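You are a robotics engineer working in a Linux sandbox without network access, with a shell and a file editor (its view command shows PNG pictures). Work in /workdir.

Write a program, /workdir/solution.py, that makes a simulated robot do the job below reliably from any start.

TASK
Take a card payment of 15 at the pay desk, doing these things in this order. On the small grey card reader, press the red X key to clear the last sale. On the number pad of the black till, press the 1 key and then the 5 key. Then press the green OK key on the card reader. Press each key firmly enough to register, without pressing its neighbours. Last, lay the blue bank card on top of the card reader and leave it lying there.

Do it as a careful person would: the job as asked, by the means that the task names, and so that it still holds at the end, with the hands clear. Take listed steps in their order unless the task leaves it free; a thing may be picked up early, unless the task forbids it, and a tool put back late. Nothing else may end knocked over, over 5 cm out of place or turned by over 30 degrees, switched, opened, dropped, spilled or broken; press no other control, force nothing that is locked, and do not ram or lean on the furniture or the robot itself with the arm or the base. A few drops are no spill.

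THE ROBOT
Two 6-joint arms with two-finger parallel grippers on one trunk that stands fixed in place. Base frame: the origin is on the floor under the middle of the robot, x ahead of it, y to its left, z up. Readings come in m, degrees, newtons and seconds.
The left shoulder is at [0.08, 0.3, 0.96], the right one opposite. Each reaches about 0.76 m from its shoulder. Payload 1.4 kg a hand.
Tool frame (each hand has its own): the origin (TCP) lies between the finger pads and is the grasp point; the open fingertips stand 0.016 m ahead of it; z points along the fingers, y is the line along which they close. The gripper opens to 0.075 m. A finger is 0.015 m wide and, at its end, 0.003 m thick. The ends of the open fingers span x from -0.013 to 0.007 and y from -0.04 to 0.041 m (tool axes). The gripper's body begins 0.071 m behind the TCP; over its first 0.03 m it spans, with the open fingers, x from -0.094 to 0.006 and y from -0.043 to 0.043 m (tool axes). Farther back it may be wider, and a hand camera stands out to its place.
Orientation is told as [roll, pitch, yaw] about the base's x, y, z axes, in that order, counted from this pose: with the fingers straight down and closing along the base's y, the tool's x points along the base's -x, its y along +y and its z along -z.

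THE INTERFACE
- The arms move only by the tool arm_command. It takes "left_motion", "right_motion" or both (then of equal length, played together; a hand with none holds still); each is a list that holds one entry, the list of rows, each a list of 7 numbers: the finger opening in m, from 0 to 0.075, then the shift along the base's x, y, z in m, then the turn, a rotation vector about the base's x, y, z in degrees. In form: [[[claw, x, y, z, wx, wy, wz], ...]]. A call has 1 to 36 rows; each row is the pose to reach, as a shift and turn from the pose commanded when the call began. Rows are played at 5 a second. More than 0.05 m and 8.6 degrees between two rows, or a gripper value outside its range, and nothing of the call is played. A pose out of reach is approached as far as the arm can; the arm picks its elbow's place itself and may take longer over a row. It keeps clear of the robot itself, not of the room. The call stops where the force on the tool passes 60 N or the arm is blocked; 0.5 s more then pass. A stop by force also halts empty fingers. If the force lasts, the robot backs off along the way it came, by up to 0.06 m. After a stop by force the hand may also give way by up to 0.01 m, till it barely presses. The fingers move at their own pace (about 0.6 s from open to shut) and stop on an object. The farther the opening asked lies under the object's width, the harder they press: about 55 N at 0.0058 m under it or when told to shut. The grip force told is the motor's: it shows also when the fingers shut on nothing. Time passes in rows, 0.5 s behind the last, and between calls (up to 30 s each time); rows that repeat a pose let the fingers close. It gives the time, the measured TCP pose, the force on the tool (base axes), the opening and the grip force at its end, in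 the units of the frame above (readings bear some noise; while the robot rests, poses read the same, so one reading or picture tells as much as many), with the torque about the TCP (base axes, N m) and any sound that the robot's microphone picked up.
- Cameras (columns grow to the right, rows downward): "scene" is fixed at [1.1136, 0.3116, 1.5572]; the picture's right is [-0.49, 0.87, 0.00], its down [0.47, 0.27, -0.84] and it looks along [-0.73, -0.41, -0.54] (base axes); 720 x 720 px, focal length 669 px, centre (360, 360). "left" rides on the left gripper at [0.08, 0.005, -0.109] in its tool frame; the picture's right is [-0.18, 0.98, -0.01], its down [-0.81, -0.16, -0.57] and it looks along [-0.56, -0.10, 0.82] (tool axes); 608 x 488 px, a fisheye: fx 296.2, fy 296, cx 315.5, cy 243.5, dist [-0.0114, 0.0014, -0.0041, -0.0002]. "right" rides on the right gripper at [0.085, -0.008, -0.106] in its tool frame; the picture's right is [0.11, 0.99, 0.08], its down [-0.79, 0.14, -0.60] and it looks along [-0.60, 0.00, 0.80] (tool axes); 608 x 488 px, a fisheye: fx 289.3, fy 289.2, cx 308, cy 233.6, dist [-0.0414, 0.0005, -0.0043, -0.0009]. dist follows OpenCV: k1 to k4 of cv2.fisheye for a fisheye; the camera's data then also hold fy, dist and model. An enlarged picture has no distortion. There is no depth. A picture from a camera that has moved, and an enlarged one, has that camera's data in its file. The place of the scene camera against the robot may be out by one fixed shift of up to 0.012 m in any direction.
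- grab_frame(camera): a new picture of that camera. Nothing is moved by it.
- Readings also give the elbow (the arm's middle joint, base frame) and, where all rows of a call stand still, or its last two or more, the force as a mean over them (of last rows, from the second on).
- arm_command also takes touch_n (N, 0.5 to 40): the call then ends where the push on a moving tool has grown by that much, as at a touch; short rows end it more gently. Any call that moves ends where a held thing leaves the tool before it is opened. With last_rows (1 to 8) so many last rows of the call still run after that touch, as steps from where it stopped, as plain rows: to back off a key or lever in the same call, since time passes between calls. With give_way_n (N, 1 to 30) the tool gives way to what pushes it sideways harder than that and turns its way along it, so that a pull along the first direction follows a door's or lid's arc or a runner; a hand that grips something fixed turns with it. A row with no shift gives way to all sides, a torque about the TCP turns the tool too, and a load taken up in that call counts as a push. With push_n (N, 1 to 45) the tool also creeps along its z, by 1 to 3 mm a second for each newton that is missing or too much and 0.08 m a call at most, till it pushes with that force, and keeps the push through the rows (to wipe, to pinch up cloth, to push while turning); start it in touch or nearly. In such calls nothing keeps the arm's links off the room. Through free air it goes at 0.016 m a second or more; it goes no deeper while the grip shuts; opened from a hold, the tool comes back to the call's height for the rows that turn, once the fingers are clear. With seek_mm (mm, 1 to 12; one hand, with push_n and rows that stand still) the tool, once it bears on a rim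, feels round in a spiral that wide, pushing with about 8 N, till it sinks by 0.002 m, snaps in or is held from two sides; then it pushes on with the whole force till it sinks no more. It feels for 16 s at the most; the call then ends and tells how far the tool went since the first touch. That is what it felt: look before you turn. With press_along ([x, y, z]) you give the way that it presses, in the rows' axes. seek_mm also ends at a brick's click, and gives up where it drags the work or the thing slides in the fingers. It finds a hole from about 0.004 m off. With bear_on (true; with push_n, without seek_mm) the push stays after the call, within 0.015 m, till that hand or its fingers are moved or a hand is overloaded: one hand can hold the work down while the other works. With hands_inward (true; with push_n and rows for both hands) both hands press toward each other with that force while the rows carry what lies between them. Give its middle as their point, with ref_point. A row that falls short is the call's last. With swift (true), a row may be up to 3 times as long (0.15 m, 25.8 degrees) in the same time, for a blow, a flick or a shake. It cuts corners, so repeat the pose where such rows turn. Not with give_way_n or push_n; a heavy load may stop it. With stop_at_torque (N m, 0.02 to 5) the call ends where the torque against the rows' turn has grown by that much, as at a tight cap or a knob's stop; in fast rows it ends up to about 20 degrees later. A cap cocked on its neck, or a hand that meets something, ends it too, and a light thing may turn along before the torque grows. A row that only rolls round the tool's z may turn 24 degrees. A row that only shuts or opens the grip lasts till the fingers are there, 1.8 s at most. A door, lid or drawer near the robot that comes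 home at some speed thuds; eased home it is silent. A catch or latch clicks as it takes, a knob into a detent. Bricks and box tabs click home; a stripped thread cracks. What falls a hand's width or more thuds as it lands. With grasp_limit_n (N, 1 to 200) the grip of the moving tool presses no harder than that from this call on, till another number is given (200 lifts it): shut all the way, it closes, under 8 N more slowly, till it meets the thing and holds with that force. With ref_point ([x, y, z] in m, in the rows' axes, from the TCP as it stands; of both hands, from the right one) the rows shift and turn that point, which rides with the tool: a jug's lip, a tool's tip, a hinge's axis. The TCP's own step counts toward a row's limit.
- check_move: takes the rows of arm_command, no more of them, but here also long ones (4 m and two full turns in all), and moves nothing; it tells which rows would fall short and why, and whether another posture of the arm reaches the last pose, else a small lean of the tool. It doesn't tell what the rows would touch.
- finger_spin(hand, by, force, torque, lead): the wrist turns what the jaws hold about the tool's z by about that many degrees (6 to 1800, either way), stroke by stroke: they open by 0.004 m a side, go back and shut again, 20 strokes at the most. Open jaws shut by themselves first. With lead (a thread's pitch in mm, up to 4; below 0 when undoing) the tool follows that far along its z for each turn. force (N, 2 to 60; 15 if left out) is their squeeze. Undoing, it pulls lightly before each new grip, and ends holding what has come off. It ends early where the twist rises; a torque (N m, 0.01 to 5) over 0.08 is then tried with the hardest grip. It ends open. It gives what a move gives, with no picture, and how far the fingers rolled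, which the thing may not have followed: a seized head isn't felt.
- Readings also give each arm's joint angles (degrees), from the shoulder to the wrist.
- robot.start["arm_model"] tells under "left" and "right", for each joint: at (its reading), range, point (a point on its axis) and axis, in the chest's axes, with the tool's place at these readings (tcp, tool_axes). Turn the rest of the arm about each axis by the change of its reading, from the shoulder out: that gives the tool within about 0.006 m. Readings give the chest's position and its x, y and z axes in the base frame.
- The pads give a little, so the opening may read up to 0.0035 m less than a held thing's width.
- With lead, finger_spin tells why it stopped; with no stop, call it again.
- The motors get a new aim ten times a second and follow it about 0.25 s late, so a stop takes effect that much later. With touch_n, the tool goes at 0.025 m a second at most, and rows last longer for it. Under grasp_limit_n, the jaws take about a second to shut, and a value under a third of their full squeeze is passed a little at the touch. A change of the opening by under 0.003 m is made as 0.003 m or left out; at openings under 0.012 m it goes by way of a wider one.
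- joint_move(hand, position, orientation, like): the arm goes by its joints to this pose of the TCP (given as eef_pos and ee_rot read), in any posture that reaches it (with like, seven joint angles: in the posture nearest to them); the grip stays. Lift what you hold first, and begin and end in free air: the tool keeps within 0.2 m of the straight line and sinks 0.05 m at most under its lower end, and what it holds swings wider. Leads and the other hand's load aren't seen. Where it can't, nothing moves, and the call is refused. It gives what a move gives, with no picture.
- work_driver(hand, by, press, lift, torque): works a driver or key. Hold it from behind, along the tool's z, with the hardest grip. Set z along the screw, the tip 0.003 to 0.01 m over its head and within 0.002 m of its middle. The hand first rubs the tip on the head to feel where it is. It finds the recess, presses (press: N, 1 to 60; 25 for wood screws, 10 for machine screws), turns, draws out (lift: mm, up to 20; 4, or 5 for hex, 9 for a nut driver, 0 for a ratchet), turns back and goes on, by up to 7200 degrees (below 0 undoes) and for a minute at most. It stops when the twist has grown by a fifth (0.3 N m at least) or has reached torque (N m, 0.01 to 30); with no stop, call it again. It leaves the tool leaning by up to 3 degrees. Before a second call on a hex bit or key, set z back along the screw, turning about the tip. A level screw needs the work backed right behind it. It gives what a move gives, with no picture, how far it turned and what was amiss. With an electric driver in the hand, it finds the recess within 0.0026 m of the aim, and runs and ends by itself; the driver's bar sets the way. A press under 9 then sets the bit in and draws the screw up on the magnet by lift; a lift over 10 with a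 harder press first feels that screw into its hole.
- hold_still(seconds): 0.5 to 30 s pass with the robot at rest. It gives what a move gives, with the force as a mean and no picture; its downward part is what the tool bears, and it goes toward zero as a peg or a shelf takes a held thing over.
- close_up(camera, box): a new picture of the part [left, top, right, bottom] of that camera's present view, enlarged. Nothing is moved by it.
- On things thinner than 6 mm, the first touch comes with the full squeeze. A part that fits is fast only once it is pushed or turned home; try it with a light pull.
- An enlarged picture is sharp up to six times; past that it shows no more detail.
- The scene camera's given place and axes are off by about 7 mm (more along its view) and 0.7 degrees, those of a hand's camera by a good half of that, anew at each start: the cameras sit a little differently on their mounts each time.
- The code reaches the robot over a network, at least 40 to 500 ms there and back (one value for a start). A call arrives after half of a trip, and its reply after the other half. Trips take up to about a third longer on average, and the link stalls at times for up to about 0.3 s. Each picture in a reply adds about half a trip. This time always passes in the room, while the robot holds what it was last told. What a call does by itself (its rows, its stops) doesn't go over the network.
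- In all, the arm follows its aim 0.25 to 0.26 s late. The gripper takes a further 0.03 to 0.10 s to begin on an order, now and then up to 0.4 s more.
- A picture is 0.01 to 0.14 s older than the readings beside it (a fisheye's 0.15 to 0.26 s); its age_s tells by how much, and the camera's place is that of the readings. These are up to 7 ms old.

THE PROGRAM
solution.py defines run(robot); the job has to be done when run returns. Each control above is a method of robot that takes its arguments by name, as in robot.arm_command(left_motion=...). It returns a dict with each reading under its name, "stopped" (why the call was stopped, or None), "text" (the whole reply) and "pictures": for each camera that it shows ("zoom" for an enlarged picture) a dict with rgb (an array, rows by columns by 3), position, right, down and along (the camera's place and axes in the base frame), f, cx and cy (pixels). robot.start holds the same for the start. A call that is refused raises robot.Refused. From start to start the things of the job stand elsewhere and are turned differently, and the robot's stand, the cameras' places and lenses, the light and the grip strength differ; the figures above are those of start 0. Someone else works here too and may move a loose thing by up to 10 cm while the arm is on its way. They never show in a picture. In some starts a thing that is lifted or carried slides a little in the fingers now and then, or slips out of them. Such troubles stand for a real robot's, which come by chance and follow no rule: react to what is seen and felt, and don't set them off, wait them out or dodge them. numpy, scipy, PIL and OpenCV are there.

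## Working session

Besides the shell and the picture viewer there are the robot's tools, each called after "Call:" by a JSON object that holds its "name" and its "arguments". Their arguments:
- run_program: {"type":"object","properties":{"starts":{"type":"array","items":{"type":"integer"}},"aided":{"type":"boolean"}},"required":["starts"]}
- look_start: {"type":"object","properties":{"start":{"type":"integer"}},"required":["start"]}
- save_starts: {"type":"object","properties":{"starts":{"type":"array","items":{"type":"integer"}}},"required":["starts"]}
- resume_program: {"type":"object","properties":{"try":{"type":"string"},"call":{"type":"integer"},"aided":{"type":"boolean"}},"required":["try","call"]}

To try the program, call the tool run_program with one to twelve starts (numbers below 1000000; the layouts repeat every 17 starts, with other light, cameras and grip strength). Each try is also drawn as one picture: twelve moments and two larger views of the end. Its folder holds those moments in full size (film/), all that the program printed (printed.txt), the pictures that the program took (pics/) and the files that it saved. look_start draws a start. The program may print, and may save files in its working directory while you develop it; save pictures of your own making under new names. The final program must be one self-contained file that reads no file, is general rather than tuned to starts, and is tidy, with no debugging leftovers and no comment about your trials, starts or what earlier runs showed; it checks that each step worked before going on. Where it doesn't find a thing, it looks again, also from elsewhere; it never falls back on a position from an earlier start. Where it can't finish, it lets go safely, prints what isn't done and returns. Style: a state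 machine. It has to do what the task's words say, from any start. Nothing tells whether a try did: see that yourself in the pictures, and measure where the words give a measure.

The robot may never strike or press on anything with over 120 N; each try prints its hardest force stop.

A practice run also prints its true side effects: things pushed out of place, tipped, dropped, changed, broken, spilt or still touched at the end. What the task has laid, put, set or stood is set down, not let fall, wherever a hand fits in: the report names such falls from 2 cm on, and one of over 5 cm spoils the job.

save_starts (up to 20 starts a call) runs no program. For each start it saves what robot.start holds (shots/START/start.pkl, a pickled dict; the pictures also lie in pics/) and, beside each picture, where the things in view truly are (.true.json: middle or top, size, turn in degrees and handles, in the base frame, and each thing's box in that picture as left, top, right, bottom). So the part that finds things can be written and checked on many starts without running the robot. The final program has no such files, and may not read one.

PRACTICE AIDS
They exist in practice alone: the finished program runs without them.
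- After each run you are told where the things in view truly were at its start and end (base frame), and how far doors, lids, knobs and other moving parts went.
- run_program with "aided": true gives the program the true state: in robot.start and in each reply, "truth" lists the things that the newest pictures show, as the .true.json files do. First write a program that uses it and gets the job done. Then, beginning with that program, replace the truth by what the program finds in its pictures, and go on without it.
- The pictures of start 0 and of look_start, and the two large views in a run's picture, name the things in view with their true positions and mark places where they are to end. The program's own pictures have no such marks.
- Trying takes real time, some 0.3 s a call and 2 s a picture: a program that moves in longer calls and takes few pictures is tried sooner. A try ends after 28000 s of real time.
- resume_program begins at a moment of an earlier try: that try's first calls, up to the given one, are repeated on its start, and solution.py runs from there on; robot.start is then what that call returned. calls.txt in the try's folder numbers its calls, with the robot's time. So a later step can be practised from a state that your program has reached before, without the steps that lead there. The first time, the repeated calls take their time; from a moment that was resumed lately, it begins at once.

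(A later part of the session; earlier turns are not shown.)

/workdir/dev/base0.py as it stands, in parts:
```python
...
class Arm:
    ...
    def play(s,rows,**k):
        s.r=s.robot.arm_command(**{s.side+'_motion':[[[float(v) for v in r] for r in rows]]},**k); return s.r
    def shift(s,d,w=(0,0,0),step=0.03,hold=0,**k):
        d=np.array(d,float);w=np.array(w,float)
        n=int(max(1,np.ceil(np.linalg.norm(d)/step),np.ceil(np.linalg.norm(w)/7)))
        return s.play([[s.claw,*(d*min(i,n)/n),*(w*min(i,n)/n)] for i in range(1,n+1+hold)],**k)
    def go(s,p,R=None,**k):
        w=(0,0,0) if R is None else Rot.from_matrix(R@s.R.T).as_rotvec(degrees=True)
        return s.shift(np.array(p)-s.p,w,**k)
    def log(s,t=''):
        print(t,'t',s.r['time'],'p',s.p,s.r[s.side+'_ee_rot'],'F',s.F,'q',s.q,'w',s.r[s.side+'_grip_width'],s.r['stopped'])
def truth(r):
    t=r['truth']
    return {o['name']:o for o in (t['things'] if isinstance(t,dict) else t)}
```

View /workdir/runs/002_start0/film.png

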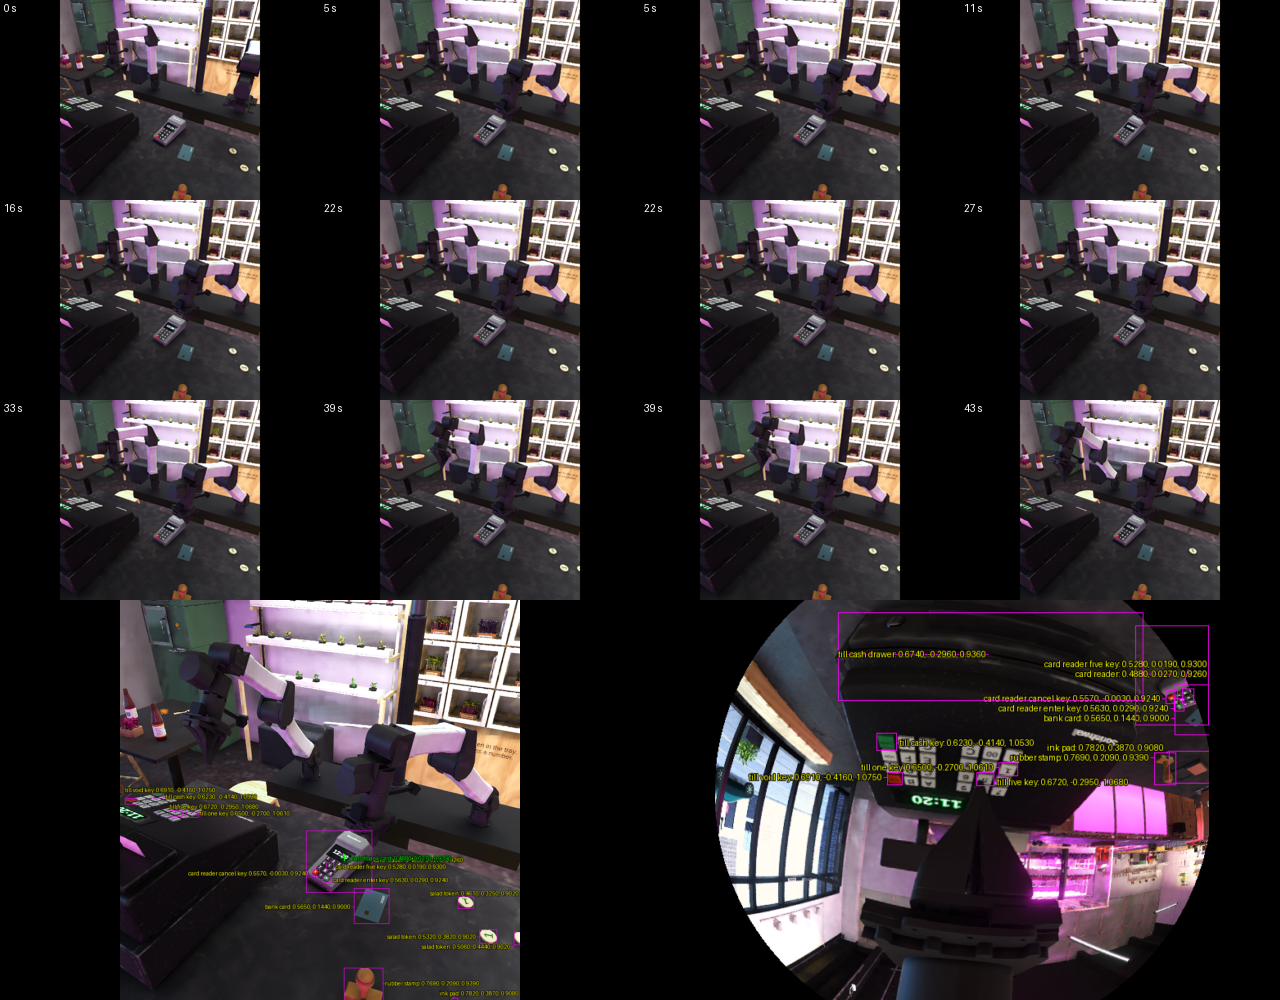

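```bash
cd /workdir; cat > dev/tile.py <<'E'
import sys,cv2,numpy as np
def tile(ims,cols,h=None,gamma=1.0):
    H=h or max(i.shape[0] for i in ims)
    ims=[cv2.resize(i,None,fx=H/i.shape[0],fy=H/i.shape[0],interpolation=cv2.INTER_AREA) for i in ims]
    W=max(i.shape[1] for i in ims)
    out=np.zeros((H*((len(ims)+cols-1)//cols),W*cols,3),np.uint8)
    for k,i in enumerate(ims):
        if i.ndim==2: i=cv2.cvtColor(i,cv2.COLOR_GRAY2BGR)
        out[k//cols*H:k//cols*H+i.shape[0],k%cols*W:k%cols*W+i.shape[1]]=i[:H]
    return (255*(out/255.)**gamma).astype(np.uint8)
if __name__=='__main__':
    cols,h,g=int(sys.argv[1]),int(sys.argv[2]),float(sys.argv[3])
    ims=[]
    for f in sys.argv[4:]:
        i=cv2.imread(f); cv2.putText(i,'/'.join(f.split('/')[-3::2])[:-4],(4,20),0,.7,(0,255,255),2); ims.append(i)
    cv2.imwrite('/workdir/dev/t.png',tile(ims,cols,h,g))
E
P=runs/002_start0/pics; python3 dev/tile.py 2 608 0.6 $P/001_zoom.png $P/003_zoom.png $P/011_zoom.png $P/060_zoom.png
python3 - <<'E'
import pickle,numpy as np
np.set_printoptions(precision=4,suppress=True,linewidth=170)
from scipy.spatial.transform import Rotation as Rot
for i in (0,5,8):
  s=pickle.load(open(f'shots/{i}/start.pkl','rb'))
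  for side in('left','right'):
    m=s['arm_model'][side]
    q=np.array([0,0,0,90,0,90,0.])
    R=np.eye(3);t=np.zeros(3);P=[];A=[]
    for j in range(7):
        a=np.array(m['axis'][j]);p=np.array(m['point'][j])
        P.append(R@p+t);A.append(R@a)
        if j==2: continue
        Q=Rot.from_rotvec(a/np.linalg.norm(a)*np.radians(q[j]-m['at'][j])).as_matrix()
        t=t+R@(p-Q@p);R=R@Q
    if i==0:print(np.hstack([P,A]))
    print(R@m['tcp']+t,(R@np.array(m['tool_axes']).T).ravel())
for i in range(20):
  s=pickle.load(open(f'shots/{i}/start.pkl','rb'))
  o=[]
  for side in('left','right'):
    c=s['pictures'][side];R=Rot.from_euler('xyz',s[side+'_ee_rot'],degrees=True).as_matrix()@np.diag([-1,1,-1])
    o+=[R.T@(c['position']-s[side+'_eef_pos']),(R.T@c['along']).round(2),c['f'],c.get('model'),c['rgb'].shape[:2]]
  print(*o)
E
```

```text
[[ 0.06    0.3    -0.0409  0.      0.     -1.    ]
 [ 0.08    0.3     0.      0.      1.      0.    ]
 [ 0.08    0.3     0.      0.      0.      0.    ]
 [ 0.08    0.2999  0.264   0.      1.     -0.    ]
 [ 0.325   0.2999  0.324   0.      1.     -0.    ]
 [ 0.399   0.2999  0.3635  0.     -0.      1.    ]
 [ 0.4343  0.3     0.3239 -1.      0.0001  0.0001]]
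[0.5653 0.3    0.28  ] [-0.0001  0.0001  1.      0.      1.     -0.0001 -1.      0.     -0.0001]
[[ 0.06   -0.3    -0.0409  0.      0.      1.    ]
 [ 0.08   -0.3     0.      0.0001  1.      0.    ]
 [ 0.08   -0.3     0.      0.      0.      0.    ]
 [ 0.0799 -0.3     0.264   0.0001  1.     -0.    ]
 [ 0.3249 -0.3     0.324   0.0001  1.     -0.    ]
 [ 0.399  -0.3001  0.3636  0.0001 -0.     -1.    ]
 [ 0.4342 -0.3     0.3241  1.     -0.0001  0.    ]]
[ 0.5652 -0.3     0.2801] [ 0.0001  0.0001  1.      0.      1.     -0.0001 -1.      0.      0.    ]
[0.5653 0.3    0.28  ] [-0.0001 -0.      1.     -0.      1.      0.0001 -1.     -0.0001 -0.0001]
[ 0.5653 -0.3     0.28  ] [-0.0001 -0.      1.     -0.      1.      0.     -1.      0.     -0.0001]
[0.5653 0.3    0.2799] [ 0.     -0.      1.     -0.0001  1.      0.     -1.      0.      0.    ]
[ 0.5653 -0.3     0.2801] [ 0.0001  0.      1.0001  0.0001  1.     -0.     -1.      0.0001  0.0001]
[ 0.0802  0.0049 -0.1074] [-0.56 -0.1   0.82] 296.2 fisheye (488, 608) [ 0.0862 -0.0088 -0.1058] [-0.6  0.   0.8] 289.3 fisheye (488, 608)
[ 0.084   0.0133 -0.1071] [-0.58 -0.1   0.81] 268.7 fisheye (488, 608) [ 0.0809 -0.0143 -0.1036] [-0.57 -0.01  0.82] 275.5 fisheye (488, 608)
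[ 0.0825  0.008  -0.1066] [-0.66 -0.09  0.75] 288.6 fisheye (488, 608) [ 0.0811 -0.0096 -0.1068] [-0.64  0.08  0.77] 281.3 fisheye (488, 608)
[ 0.0762  0.0078 -0.1022] [-0.6  -0.08  0.79] 287.5 fisheye (488, 608) [ 0.0846 -0.0142 -0.1052] [-0.62 -0.    0.78] 301.8 fisheye (488, 608)
[ 0.0785  0.0025 -0.1051] [-0.65 -0.13  0.75] 309.6 fisheye (488, 608) [ 0.0854 -0.0106 -0.105 ] [-0.6   0.01  0.8 ] 292.0 fisheye (488, 608)
[ 0.0794  0.011  -0.1056] [-0.61 -0.02  0.79] 295.8 fisheye (488, 608) [ 0.0818 -0.0145 -0.107 ] [-0.63  0.05  0.78] 312.2 fisheye (488, 608)
[ 0.0806  0.0054 -0.102 ] [-0.6  -0.07  0.8 ] 295.3 fisheye (488, 608) [ 0.0781 -0.007  -0.1042] [-0.64  0.12  0.76] 295.5 fisheye (488, 608)
[ 0.084   0.0049 -0.1054] [-0.57 -0.1   0.82] 289.3 fisheye (488, 608) [ 0.0772 -0.0035 -0.1018] [-0.6   0.09  0.8 ] 294.8 fisheye (488, 608)
[ 0.0841  0.0097 -0.1046] [-0.6 -0.   0.8] 301.3 fisheye (488, 608) [ 0.0855 -0.0066 -0.1078] [-0.62  0.13  0.78] 294.5 fisheye (488, 608)
[ 0.0765  0.0044 -0.1029] [-0.62 -0.08  0.78] 313.1 fisheye (488, 608) [ 0.0845 -0.0084 -0.1077] [-0.63  0.09  0.77] 291.7 fisheye (488, 608)
[ 0.082   0.0018 -0.1039] [-0.66 -0.11  0.74] 315.0 fisheye (488, 608) [ 0.0825 -0.0086 -0.1035] [-0.65  0.11  0.76] 284.7 fisheye (488, 608)
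[ 0.0823  0.0092 -0.1068] [-0.57 -0.07  0.82] 270.2 fisheye (488, 608) [ 0.0884 -0.0082 -0.1083] [-0.64  0.05  0.76] 274.0 fisheye (488, 608)
[ 0.08    0.0136 -0.1044] [-0.67 -0.05  0.74] 284.7 fisheye (488, 608) [ 0.0849 -0.0067 -0.1056] [-0.55  0.09  0.83] 284.3 fisheye (488, 608)
[ 0.081   0.0029 -0.1049] [-0.57 -0.04  0.82] 274.3 fisheye (488, 608) [ 0.0849 -0.0031 -0.1053] [-0.64  0.08  0.77] 281.2 fisheye (488, 608)
[ 0.084   0.0075 -0.1078] [-0.56  0.01  0.83] 279.9 fisheye (488, 608) [ 0.0839 -0.0065 -0.103 ] [-0.66  0.03  0.75] 288.9 fisheye (488, 608)
[ 0.0756  0.0134 -0.1035] [-0.56 -0.01  0.83] 279.9 fisheye (488, 608) [ 0.0894 -0.0098 -0.1082] [-0.57  0.02  0.82] 291.4 fisheye (488, 608)
[ 0.0871  0.0043 -0.1056] [-0.64 -0.06  0.76] 286.6 fisheye (488, 608) [ 0.0857 -0.0058 -0.1073] [-0.61  0.1   0.79] 303.1 fisheye (488, 608)
[ 0.085   0.0118 -0.1032] [-0.56 -0.04  0.82] 299.8 fisheye (488, 608) [ 0.0811 -0.0074 -0.1063] [-0.65  0.07  0.76] 305.2 fisheye (488, 608)
[ 0.0797  0.0103 -0.106 ] [-0.61 -0.12  0.78] 263.2 fisheye (488, 608) [ 0.0843 -0.0037 -0.106 ] [-0.56  0.02  0.83] 262.2 fisheye (488, 608)
[ 0.0886  0.0041 -0.1076] [-0.62 -0.03  0.79] 292.4 fisheye (488, 608) [ 0.0865 -0.007  -0.1074] [-0.62  0.01  0.79] 279.3 fisheye (488, 608)
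```

View /workdir/dev/t.png

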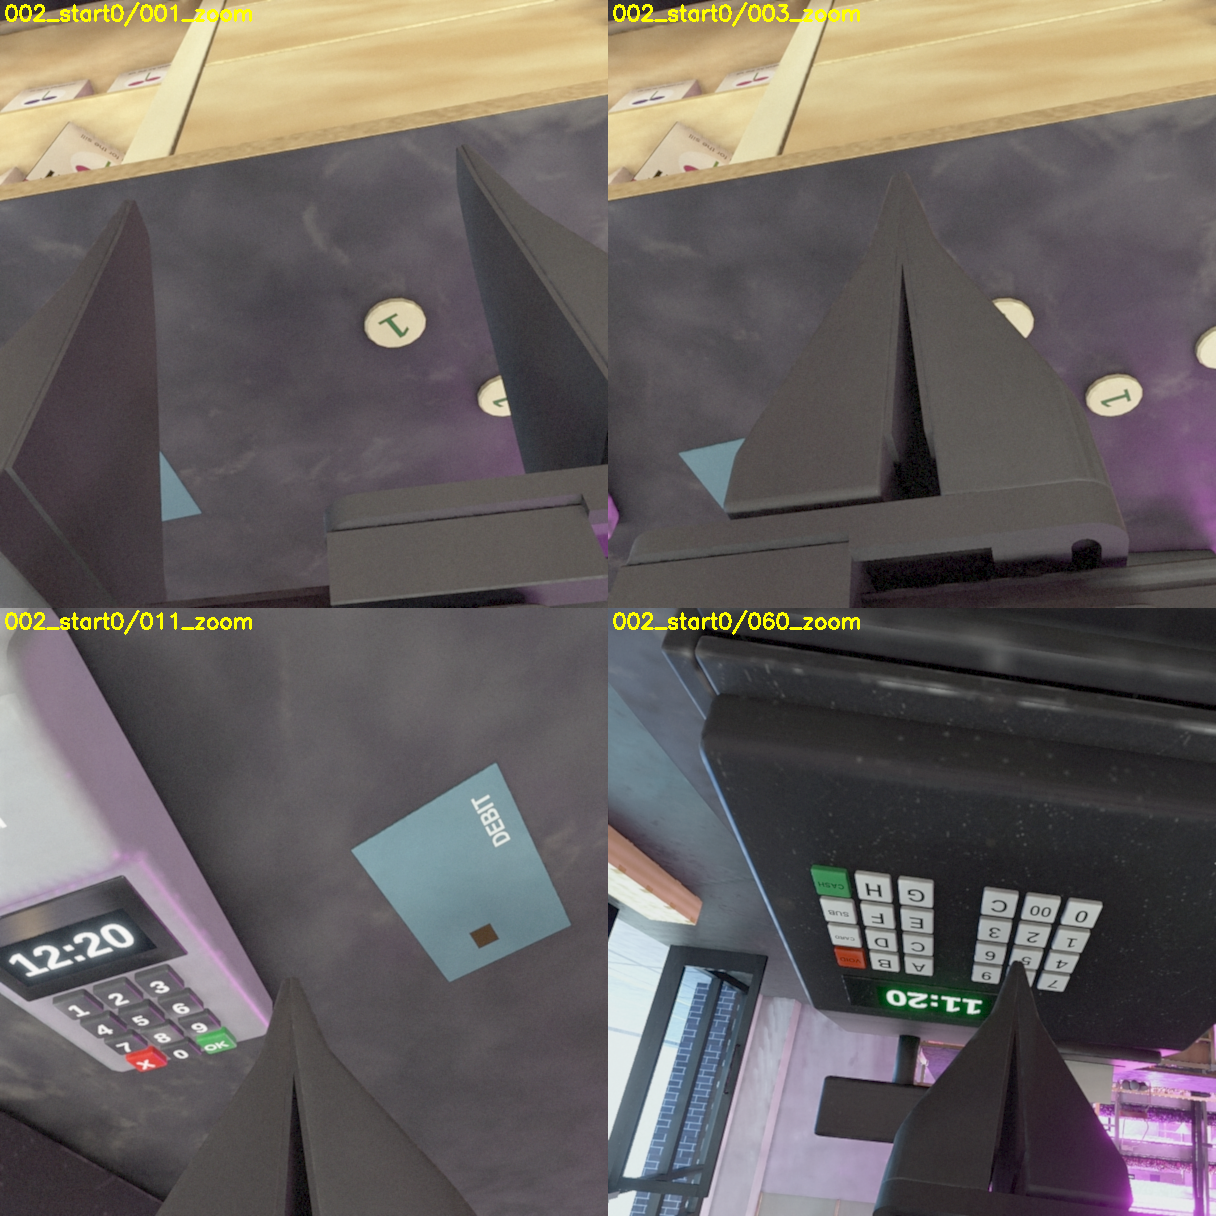

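```bash
cd /workdir; cat >> dev/base0.py <<'E'
BASE={'left':np.array([.06,.3,.96]),'right':np.array([.06,-.3,.96])}
UP,FORE,BEND,LINK,HAND,OFF=.264,np.hypot(.245,.06),np.degrees(np.arctan2(.06,.245)),.074,.1663,.044
AHEAD=np.array([[0,0,1.],[0,1,0],[-1,0,0]])
def rot(ax,d): return Rot.from_euler(ax,d,degrees=True).as_matrix()
def fk(side,q):
    R=rot('z',q[0]);p=BASE[side]+R@[.02,0,0]
    R=R@rot('y',q[1]);p=p+R@[0,0,UP]
    R=R@rot('y',q[2]-90);p=p+R@[.245,0,.06]
    R=R@rot('y',q[3]);p=p+R@[LINK,0,0]
    R=R@rot('z',q[4])@rot('x',q[5])@AHEAD
    return p+R@[OFF,0,HAND],R
def ik(side,p,R):
    W=p-R@[OFF,0,HAND]-BASE[side]
    q0=np.degrees(np.arctan2(W[1],W[0]));Z=rot('z',-q0)
    pitch,q4,q5=Rot.from_matrix(Z@R@AHEAD.T).as_euler('YZX',degrees=True)
    w=Z@W-[.02,0,0]-rot('y',pitch)@[LINK,0,0];d=np.linalg.norm(w)
    c=(d*d-UP*UP-FORE*FORE)/(2*UP*FORE)
    if abs(c)>1: return None
    e=np.arccos(c)
    q1=np.degrees(np.arctan2(w[0],w[2])-np.arctan2(FORE*np.sin(e),UP+FORE*c));q2=np.degrees(e)+BEND
    return np.array([q0,q1,q2,pitch-q1-q2+90,q4,q5])
def ok(q,el=45): return q is not None and el<q[2]<165 and abs(q[3])<84 and abs(q[4])<82 and abs(q[5])<113
def press_R(side,tip,roll,el=45):
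    for th in range(0,80,2):
        az=np.degrees(np.arctan2(*(tip-BASE[side])[1::-1]))
        az-=np.degrees(OFF*np.sin(np.radians(roll))/np.linalg.norm((tip-BASE[side])[:2]))
        R=rot('z',az)@rot('y',90-th)@rot('x',roll)@AHEAD
        if ok(ik(side,tip-R[:,2]*.016,R),el): return R,th
def jgo(A,p,R):
    q0=ik(A.side,A.p,A.R);q1=ik(A.side,p,R);p0,R0=fk(A.side,q0)
    n=int(max(2,np.ceil(np.abs(q1-q0).sum()/7)))
    P=[fk(A.side,q0+(q1-q0)*i/n) for i in range(1,n+1)]
    for k in range(0,n,36):
        A.play([[A.claw,*(a-p0),*Rot.from_matrix(b@R0.T).as_rotvec(degrees=True)] for a,b in P[k:k+36]])
        p0,R0=P[min(k+35,n-1)]
E
cat dev/base0.py > solution.py; cat >> solution.py <<'E'
def run(robot):
    S=[]
    T=truth(robot.start)
    L=Arm(robot,'left');Rr=Arm(robot,'right')
    def snap(A,tag,box=None):
        r=robot.grab_frame(camera=A.side) if box is None else robot.close_up(camera=A.side,box=box)
        S.append(dict(tag=tag,side=A.side,pic=list(r['pictures'].values())[0],p=A.p,R=A.R,q=A.q,w=A.r[A.side+'_grip_width'],truth=truth(r)))
    L.claw=0
    k=np.array(T['card reader cancel key']['handles'][0]);ax=np.array(T['card reader cancel key']['axis'])
    for roll,h,back in ((0,.15,.12),(-90,.15,.08),(90,.15,.08),(90,.08,.03),(90,.03,0)):
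        tip=k+[-back,0,h];R,th=press_R('left',tip,roll);tgt=tip-R[:,2]*.016
        jgo(L,tgt,R);L.log((th,L.p-tgt));print(ik('left',L.p,L.R))
        snap(L,'rd');snap(L,'rdz',[150,60,470,380])
    for a in range(3):
        for sg in (1,-1,-1,1):
            o=[]
            for i in range(4):
                d=np.zeros(3);d[a]=sg*0.0015;p0=L.p;L.shift(d);o.append((L.p-p0)*1000)
            print(a,sg,*o,L.F)
    for i in range(4):
        L.go(tgt,R);L.log(L.p-tgt)
    for i in range(14):
        L.shift(ax*.003,hold=2);L.log(L.p+L.R[:,2]*.016-k);print('     ',L.r['left_mean force'],truth(L.r)['card reader cancel key']['now'],[l for l in L.r['text'].split('\n') if not l.startswith(('left','right','chest','time'))])
        if i%3==1:snap(L,'pr',[240,130,400,290])
    L.shift([-.06,.1,.08])
    k=np.array(T['till one key']['handles'][0])
    Rr.claw=0
    for roll,h,back in ((0,.12,.2),(90,.12,.1),(-90,.12,.1),(-90,.04,0.0)):
        tip=k+[-back,-.04,h];R,th=press_R('right',tip,roll);tgt=tip-R[:,2]*.016
        jgo(Rr,tgt,R);Rr.log((th,Rr.p-tgt));print(ik('right',Rr.p,Rr.R))
        snap(Rr,'tl');snap(Rr,'tlz',[150,60,470,380])
    pickle.dump(S,open('S.pkl','wb'))
E
```

```text
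(no output)
```

Call:
{"name": "run_program", "arguments": {"starts": [4], "aided": true}}

```text
start 4: the program ran to its end; ended at 106 s after 99 calls; force stops 0; side effects: none; picture: runs/003_start4/film.png
truly, at the start (base frame, m): card reader cancel key middle [0.441, 0.136, 0.923], slid to -0.0 (shut 0.0, open 0.002); till one key middle [0.637, -0.306, 1.06], slid to -0.0 (shut 0.0, open 0.002); till five key middle [0.657, -0.333, 1.067], slid to -0.0 (shut 0.0, open 0.002); card reader enter key middle [0.427, 0.107, 0.923], slid to -0.0 (shut 0.0, open 0.002); bank card middle [0.536, 0.246, 0.899], turned 80.0 degrees; card reader middle [0.5, 0.089, 0.925], turned -116.0 degrees; salad token middle [0.455, 0.434, 0.901], turned -71.0 degrees; salad token middle [0.523, 0.34, 0.901], turned -55.0 degrees; card reader five key middle [0.463, 0.107, 0.929], slid to -0.0 (shut 0.0, open 0.002); salad token middle [0.556, 0.432, 0.901], turned 175.0 degrees; salad token middle [0.53, 0.542, 0.901], turned -14.0 degrees; till cash key middle [0.598, -0.447, 1.052], slid to -0.0 (shut 0.0, open 0.002); salad token middle [0.57, 0.586, 0.901], turned -103.0 degrees; till void key middle [0.667, -0.454, 1.074], slid to -0.0 (shut 0.0, open 0.002)
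truly, at the end (base frame, m): card reader cancel key middle [0.435, 0.139, 0.923], slid to -0.0 (shut 0.0, open 0.002); till one key middle [0.637, -0.306, 1.06], slid to -0.0 (shut 0.0, open 0.002); till five key middle [0.657, -0.333, 1.067], slid to -0.0 (shut 0.0, open 0.002); card reader enter key middle [0.42, 0.109, 0.923], slid to -0.0 (shut 0.0, open 0.002); bank card middle [0.536, 0.246, 0.899], turned 80.0 degrees; card reader middle [0.494, 0.092, 0.925], turned -116.0 degrees; till cash key middle [0.598, -0.447, 1.052], slid to -0.0 (shut 0.0, open 0.002); till void key middle [0.667, -0.454, 1.074], slid to -0.0 (shut 0.0, open 0.002); card reader five key middle [0.457, 0.11, 0.929], slid to -0.0 (shut 0.0, open 0.002); till cash drawer middle [0.659, -0.334, 0.935], slid to 0.0 (shut 0.0, open 0.3); salad token middle [0.523, 0.34, 0.901], turned -55.0 degrees; rubber stamp middle [0.791, 0.224, 0.937], turned -112.0 degrees
truly, parts that move: card reader cancel key slides from 0 (shut) to 2 (open) mm: -0 at the start, -0 to -0 on the way, -0 at the end; till one key slides from 0 (shut) to 2 (open) mm: -0 at the start, -0 to -0 on the way, -0 at the end; till five key slides from 0 (shut) to 2 (open) mm: -0 at the start, -0 to -0 on the way, -0 at the end; card reader enter key slides from 0 (shut) to 2 (open) mm: -0 at the start, -0 to -0 on the way, -0 at the end; card reader five key slides from 0 (shut) to 2 (open) mm: -0 at the start, -0 to -0 on the way, -0 at the end; till cash key slides from 0 (shut) to 2 (open) mm: -0 at the start, -0 to -0 on the way, -0 at the end; till void key slides from 0 (shut) to 2 (open) mm: -0 at the start, -0 to -0 on the way, -0 at the end; till cash drawer slides from 0 (shut) to 300 (open) mm: 0 at the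 start, 0 to 0 on the way, 0 at the end
2.  -0.9  1.5] q [ 29.3  32.2   0.   67.5  79.4  89.9 -90.3] w 0.0 None
      [1.73, -1.55, 1.69] -0.0 []
[ 0.0046 -0.0011  0.0177] t 75.4 p [0.4454 0.1351 0.9587] [1.0, -0.1, -119.5] F [ 1.3 -0.9  1.7] q [ 29.2  32.2   0.   68.   78.9  89.9 -90.3] w 0.0 None
      [0.81, -0.73, 1.63] -0.0 []
[ 0.0052 -0.0019  0.0152] t 76.7 p [0.4459 0.1343 0.9562] [1.1, -0.1, -119.5] F [ 0.5 -1.6  1.4] q [ 29.2  32.3   0.   68.5  78.1  89.9 -90.3] w 0.0 None
      [-0.49, -0.14, 1.21] -0.0 []
[ 0.0065 -0.0023  0.0132] t 78.3 p [0.4472 0.1339 0.9542] [1.3, -0.1, -119.5] F [0.2 0.4 0.2] q [ 29.2  32.4   0.   68.7  77.6  89.9 -90.3] w 0.0 None
      [-0.03, -0.49, 2.11] -0.0 []
[ 0.0066 -0.003   0.0102] t 79.6 p [0.4473 0.1332 0.9512] [1.2, -0.1, -119.5] F [ 1.5 -0.8  1. ] q [ 29.3  32.6   0.   69.2  77.   89.9 -90.3] w 0.0 None
      [-0.06, -0.08, 1.88] -0.0 []
[ 0.007  -0.0026  0.0065] t 80.9 p [0.4477 0.1336 0.9475] [1.1, -0.1, -119.5] F [ 1.7 -0.8  1. ] q [ 29.2  32.7   0.   69.8  76.5  89.9 -90.3] w 0.0 None
      [1.06, -0.9, 2.12] -0.0 []
[ 0.0075 -0.0032  0.0052] t 82.5 p [0.4482 0.133  0.9462] [1.2, -0.1, -119.5] F [-0.9 -1.3  2.3] q [ 29.2  32.7   0.   70.   76.   89.9 -90.3] w 0.0 None
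      [0.11, -0.16, 1.7] -0.0 []
[ 0.0079 -0.0032  0.0019] t 83.8 p [0.4486 0.133  0.9429] [1.2, -0.1, -119.5] F [ 0.1 -0.5  1.5] q [ 29.2  32.8   0.   70.6  75.3  89.9 -90.3] w 0.0 None
      [0.8, -0.86, 1.9] -0.0 []
[ 0.0081 -0.0041  0.0009] t 85.1 p [0.4488 0.1321 0.9419] [1.3, -0.1, -119.5] F [0.3 0.3 1.7] q [ 29.3  32.9   0.   70.8  75.   89.9 -90.3] w 0.0 None
      [-0.23, -0.11, 1.71] -0.0 []
(42, array([-0.0023,  0.0001, -0.0001])) t 91.4 p [ 0.4231 -0.3446  1.1928] [-0.2, -41.5, -6.6] F [0.1 1.  0.3] q [-7.   9.8  0.  47.8 80.9 89.9 -0.3] w 0.0 None
[-6.9951  9.7315 47.9374 80.8307  0.0618 -0.2959]
(44, array([-0.0008,  0.0021,  0.0024])) t 96.1 p [ 0.5243 -0.3418  1.1949] [44.0, -0.2, -100.8] F [1.  0.3 2.4] q [-10.4  17.3   0.   48.4  70.3  90.5  90.2] w 0.0 None
[-10.412   17.3467  48.2339  70.4205  -0.4134  90.1402]
(44, array([ 0.0024, -0.003 , -0.0039])) t 103.0 p [ 0.5273 -0.349   1.1886] [-44.1, -0.9, 89.2] F [-3.1 -0.9 -3.4] q [ -0.8  17.1   0.   50.2  68.6  89.3 -89.4] w 0.0 None
[ -0.8573  17.0786  50.3395  68.4789   0.6861 -89.4148]
(46, array([-0.003 , -0.0007,  0.0042])) t 105.2 p [ 0.6215 -0.3467  1.1163] [-46.0, -0.2, 90.0] F [-8.7  0.2 -4.4] q [ -0.4  30.9   0.   50.4  52.7  89.6 -90.2] w 0.0 None
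[ -0.4024  30.9588  50.1882  52.8542   0.4284 -90.1357]
```

```bash
cd /workdir; head -36 runs/003_start4/printed.txt | cut -c1-190; P=runs/003_start4/pics; ls $P/*zoom.png | wc -l; python3 dev/tile.py 4 400 0.7 $(ls $P/*zoom.png | sed -n '1,6p;8p;10,14p')
```

```text
(18, array([-0.0004,  0.0019, -0.0014])) t 2.2 p [0.3164 0.1405 1.0888] [-0.2, -17.6, -31.8] F [ 2.5 -3.1  4.1] q [31.8  5.1  0.  73.2 84.1 89.8  0. ] w 0.0 None
[-31.7738   5.0819  73.2793  84.0389  -0.2079   0.0249]
(16, array([ 0.001 , -0.0032, -0.0001])) t 6.8 p [0.3579 0.1344 1.0903] [-15.7, -0.5, 67.9] F [0.4 0.1 0.5] q [21.9  4.7  0.  76.  83.7 90.5 89.7] w 0.0 None
[-21.8567   4.6132  76.0712  83.6131   0.4155 -89.6305]
(16, array([ 0.0003,  0.0023, -0.0002])) t 13.9 p [0.3577 0.1409 1.0902] [15.5, -0.3, -125.0] F [ 3.7 -2.4  4.3] q [ 35.5   4.    0.   76.8  83.7  89.9 -89.4] w 0.0 None
[-35.5388   4.0757  76.661   83.7611  -0.1451  89.4006]
(6, array([-0.0037,  0.0013,  0.0018])) t 16.0 p [0.4059 0.1382 1.0227] [6.1, 0.0, -121.9] F [-3.8  2.7 -2.3] q [ 31.7  19.2   0.   72.6  82.   90.  -90.2] w 0.0 None
[-31.6744  19.2134  72.5704  82.1162  -0.024   90.2243]
(0, array([ 0.0009, -0.0036,  0.0026])) t 18.1 p [0.4419 0.1324 0.9736] [0.7, 0.1, -119.7] F [-5.3  1.9 -1.7] q [ 29.8  32.4   0.   64.4  82.5  90.1 -89.9] w 0.0 None
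[-29.7912  32.4101  64.3079  82.5822   0.1011  89.91  ]
0 1 [ 1.1 -0.4 -0.7] [2.2 0.3 0.1] [1.2 0.5 0.2] [ 1.8 -0.8  0.6] [-5.3  2.9 -1.9]
0 -1 [0.1 0.  0.1] [-1.  -0.7 -0.8] [-2.7  1.9 -5.1] [-0.7  0.  -0.9] [ 5.1 -2.1  1. ]
0 -1 [-2.2  0.3 -1. ] [ 0.   0.  -0.2] [-2.5  1.   0.1] [-1.1  0.6 -0.2] [ 5.2 -2.5  1.9]
0 1 [-0.2  0.  -0.3] [ 1.8 -0.1  1.8] [ 1.1 -0.6  1.2] [ 1.4 -0.4  2.8] [-5.5  3.3 -2.3]
1 1 [0.6 0.8 0. ] [0.2 0.3 0. ] [0.8 1.2 0.1] [-0.5  0.7 -0.7] [ 2.1 -2.9  1.1]
1 -1 [-0.2 -0.1 -0.2] [-0.1 -0.4  0.1] [-0.5 -1.   0.2] [ 0.  -0.5  0.5] [-3.1  3.1 -2.1]
1 -1 [ 1.1 -1.2  2. ] [ 0.4 -1.1  0. ] [ 0.  -2.3 -0.1] [-0.1 -0.5  0.2] [-5.7  3.1 -3.9]
1 1 [0.1 0.  0.1] [0.5 1.  0. ] [ 0.2  0.4 -0.3] [-1.5  1.6 -2.8] [ 1.7 -1.6  2.2]
2 1 [-0.3  0.1  0. ] [0.  0.8 0.9] [ 0.1 -0.7  2.5] [-0.3  0.3  0.7] [-2.9  1.6 -2.3]
2 -1 [ 0.2 -0.1  0.1] [ 0.2 -0.2 -0.6] [ 0.   0.  -0.8] [-0.2  0.  -2.1] [ 2.9 -2.1  1.7]
2 -1 [-0.1  0.3 -1.4] [-0.3  0.  -2.3] [-0.1  0.2 -3.1] [ 0.5 -0.6 -0.4] [ 3.6 -1.4  1.3]
2 1 [-0.2 -0.2  0.1] [-0.3  0.2  0. ] [-0.1  0.4  0. ] [ 0.4 -0.1  3.4] [-2.   1.2 -2.3]
[ 0.0003 -0.0013 -0.0034] t 62.9 p [0.4413 0.1347 0.9676] [-0.4, 0.1, -119.2] F [ 0.7 -0.8 -0.8] q [ 29.6  33.2   0.   64.5  82.8  90.1 -89.7] w 0.0 None
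[ 0.0002  0.0001 -0.0001] t 63.9 p [0.4412 0.1361 0.9709] [-0.1, -0.3, -119.6] F [ 2.  -1.8 -1.1] q [ 29.2  32.6   0.   64.5  83.   89.7 -90.4] w 0.0 None
[-0.0009  0.0012  0.0025] t 64.9 p [0.4401 0.1372 0.9735] [0.0, -0.1, -119.6] F [-2.7  1.4 -2.6] q [ 29.3  32.2   0.   64.7  83.1  89.9 -90.3] w 0.0 None
[-0.0001  0.0013  0.0023] t 65.8 p [0.4409 0.1373 0.9733] [0.1, -0.1, -119.6] F [-3.9  2.1 -2. ] q [ 29.2  32.2   0.   64.7  83.   89.9 -90.4] w 0.0 None
[0.0011 0.0001 0.0317] t 67.1 p [0.442  0.1362 0.9727] [0.5, -0.1, -119.6] F [ 2.5 -1.5  1.4] q [ 29.3  32.2   0.   64.9  82.5  89.9 -90.3] w 0.0 None
      [2.62, -1.9, 1.88] -0.0 []
[ 0.0019 -0.0005  0.03  ] t 68.4 p [0.4428 0.1356 0.971 ] [0.6, -0.1, -119.6] F [ 2.2 -1.7  1.7] q [ 29.3  32.2   0.   65.2  82.   89.9 -90.3] w 0.0 None
      [1.7, -1.37, 1.77] -0.0 []
[ 0.0022 -0.0009  0.027 ] t 70.0 p [0.443  0.1352 0.968 ] [0.7, -0.1, -119.6] F [ 1.9 -1.   1.5] q [ 29.3  32.2   0.   65.9  81.2  89.9 -90.3] w 0.0 None
      [2.67, -1.37, 1.6] -0.0 []
[ 0.0032 -0.001   0.0256] t 71.3 p [0.444  0.1351 0.9666] [0.8, -0.1, -119.6] F [ 0.9 -0.6  0.4] q [ 29.3  32.2   0.   66.2  80.8  89.9 -90.3] w 0.0 None
      [-0.14, -0.13, 0.85] -0.0 []
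[ 0.0034 -0.001   0.0221] t 72.6 p [0.4442 0.1351 0.9631] [0.8, -0.1, -119.6] F [ 2.2 -1.7  1.2] q [ 29.3  32.2   0.   67.   80.   89.9 -90.3] w 0.0 None
      [1.71, -1.67, 1.64] -0.0 []
14
```

View /workdir/dev/t.png

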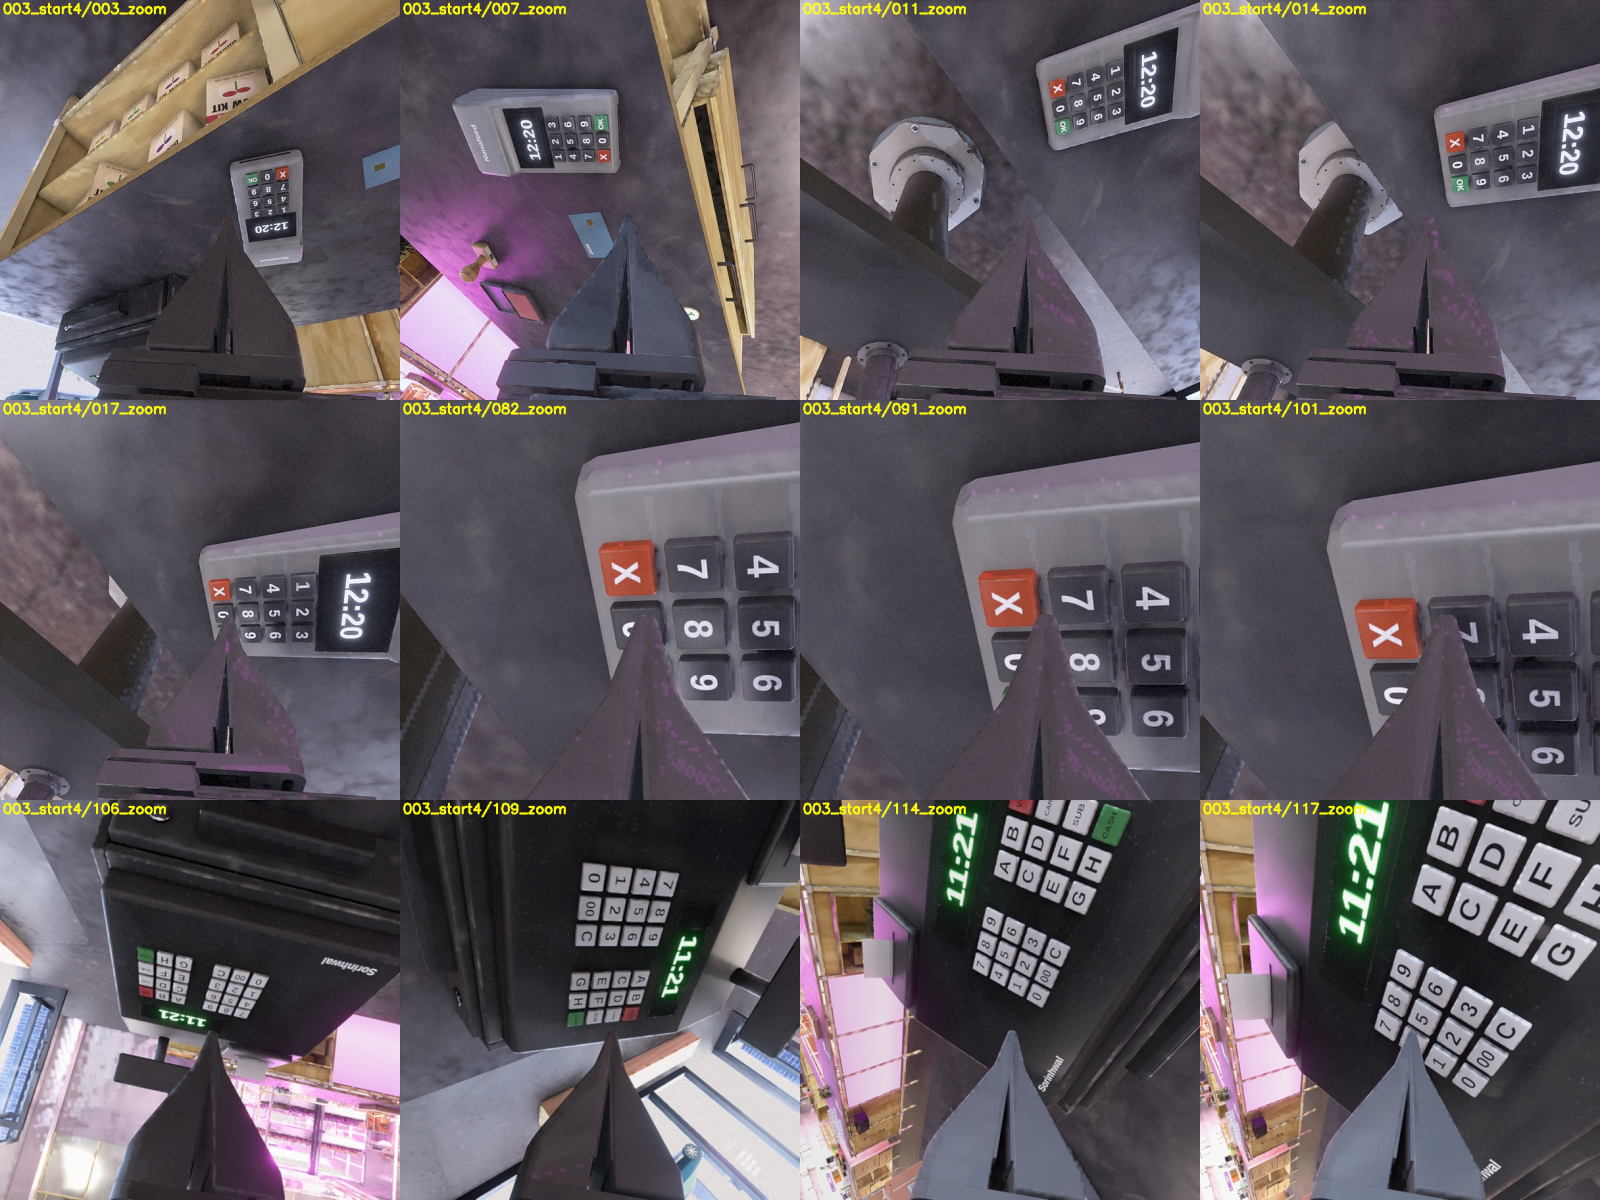

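```bash
cd /workdir; cat > dev/geo.py <<'E'
import sys; sys.path.insert(0,'dev')
from base0 import *
import json
S=pickle.load(open('runs/003_start4/S.pkl','rb'))
print([(s['tag'],s['truth']['card reader']['centre'][:2]) for s in S if 'card reader' in s['truth']][::2])
acc={}
for i in range(17):
    T={}
    for c in ['scene','left','right']:
        for o in json.load(open(f'shots/{i}/pics/000_{c}.true.json'))['things']: T[o['name']]=o
    r=T['card reader'];o=np.array(r['centre'])-[0,0,.0265];R=rot('z',r['yaw'])
    for n in('cancel','enter','five'):
        k=T[f'card reader {n} key']
        acc.setdefault(n,[]).append(np.r_[R.T@(k['handles'][0]-o),R.T@(k['centre']-o),R.T@k['axis']])
    one=np.array(T['till one key']['handles'][0]);f=np.array(T['till five key']['handles'][0])
    if 'till cash key' in T and 'till void key' in T:
        c=np.array(T['till cash key']['handles'][0]);v=np.array(T['till void key']['handles'][0])
        ey=(v-c)/np.linalg.norm(v-c);ex=(c+(v-c)/3-one);print(i,np.linalg.norm(v-c),np.linalg.norm(ex),np.degrees(np.arctan2(ex[1],ex[0])),np.degrees(np.arcsin(ey[2])),np.linalg.norm(f-one),one[2]-o[2])
for n,a in acc.items(): print(n,np.mean(a,0),'\n   ',np.std(a,0))
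E
python3 dev/geo.py
```

```text
[('rd', [0.5, 0.089]), ('rd', [0.5, 0.089]), ('rd', [0.5, 0.089]), ('rd', [0.5, 0.089]), ('rd', [0.5, 0.089]), ('pr', [0.5, 0.089]), ('pr', [0.5, 0.089]), ('pr', [0.5, 0.089]), ('tlz', [0.494, 0.092]), ('tlz', [0.494, 0.092]), ('tlz', [0.494, 0.092]), ('tlz', [0.494, 0.092])]
1 0.0713442359269479 0.1439081497190328 -93.31970133253242 17.1184168625324 0.03402939905434716 0.16249999999999987
2 0.07248448109768055 0.14417042384314163 -92.78302075385662 17.668739449035545 0.03361547262794323 0.16249999999999987
3 0.07164495795239194 0.14403818938045557 -94.11395764139625 17.882729011145397 0.034146742157927706 0.16249999999999998
4 0.071812255221515 0.1441515406323036 -96.10609384728426 17.839666117354486 0.03432200460346108 0.16249999999999987Traceback (most recent call last):
  File "/workdir/dev/geo.py", line 13, in <module>
    k=T[f'card reader {n} key']
      ~^^^^^^^^^^^^^^^^^^^^^^^^
KeyError: 'card reader five key'
```

```bash
cd /workdir; sed -i "s/        k=T\[f'card reader {n} key'\]/        k=T.get(f'card reader {n} key')\n        if k is None: continue/" dev/geo.py; python3 dev/geo.py | tail -12 | cut -c1-150
cat dev/base0.py > solution.py; cat >> solution.py <<'E'
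def run(robot):
    S=[]
    import json
    c=robot.start['pictures']['scene']
    T=truth(robot.start)
    for n,sz in(('card reader',.11),('till five key',.16),('bank card',.06)):
        d=np.array(T[n]['centre'])-c['position']+([0,-.04,0] if 'till' in n else 0);z=d@c['along'];u=c['cx']+c['f']*(d@c['right'])/z;v=c['cy']+c['f']*(d@c['down'])/z;h=sz*c['f']/z
        r=robot.close_up(camera='scene',box=[int(max(0,u-h)),int(max(0,v-h)),int(min(720,u+h)),int(min(720,v+h))]);print(r['text'])
        S.append(dict(tag=n,pic=r['pictures']['zoom'],truth=T))
    pickle.dump(S,open('S.pkl','wb'))
E
```

```text
1 0.0713442359269479 0.1439081497190328 -93.31970133253242 17.1184168625324 0.03402939905434716 0.16249999999999987
2 0.07248448109768055 0.14417042384314163 -92.78302075385662 17.668739449035545 0.03361547262794323 0.16249999999999987
3 0.07164495795239194 0.14403818938045557 -94.11395764139625 17.882729011145397 0.034146742157927706 0.16249999999999998
4 0.071812255221515 0.1441515406323036 -96.10609384728426 17.839666117354486 0.03432200460346108 0.16249999999999987
7 0.07158212067269319 0.1445740871202951 -93.30440189591593 17.898958252072152 0.03498571136907183 0.16249999999999987
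9 0.07191661838546087 0.14371615543610025 -96.92721812600915 17.81290940294382 0.0331813200460741 0.16249999999999998
cancel [-0.0164 -0.074   0.0261 -0.0163 -0.0736  0.0245  0.0003  0.1865 -0.98  ] 
    [0.0005 0.0003 0.0005 0.0005 0.0003 0.     0.0031 0.0032 0.    ]
enter [ 0.0166 -0.0741  0.0261  0.0166 -0.0735  0.0245  0.0003  0.1865 -0.98  ] 
    [0.0006 0.0003 0.0005 0.0006 0.0003 0.     0.0031 0.0032 0.    ]
five [ 0.     -0.0415  0.0324 -0.     -0.0411  0.0306  0.0006  0.1862 -0.98  ] 
    [0.0004 0.0003 0.0003 0.0004 0.0002 0.0002 0.0031 0.003  0.    ]
```

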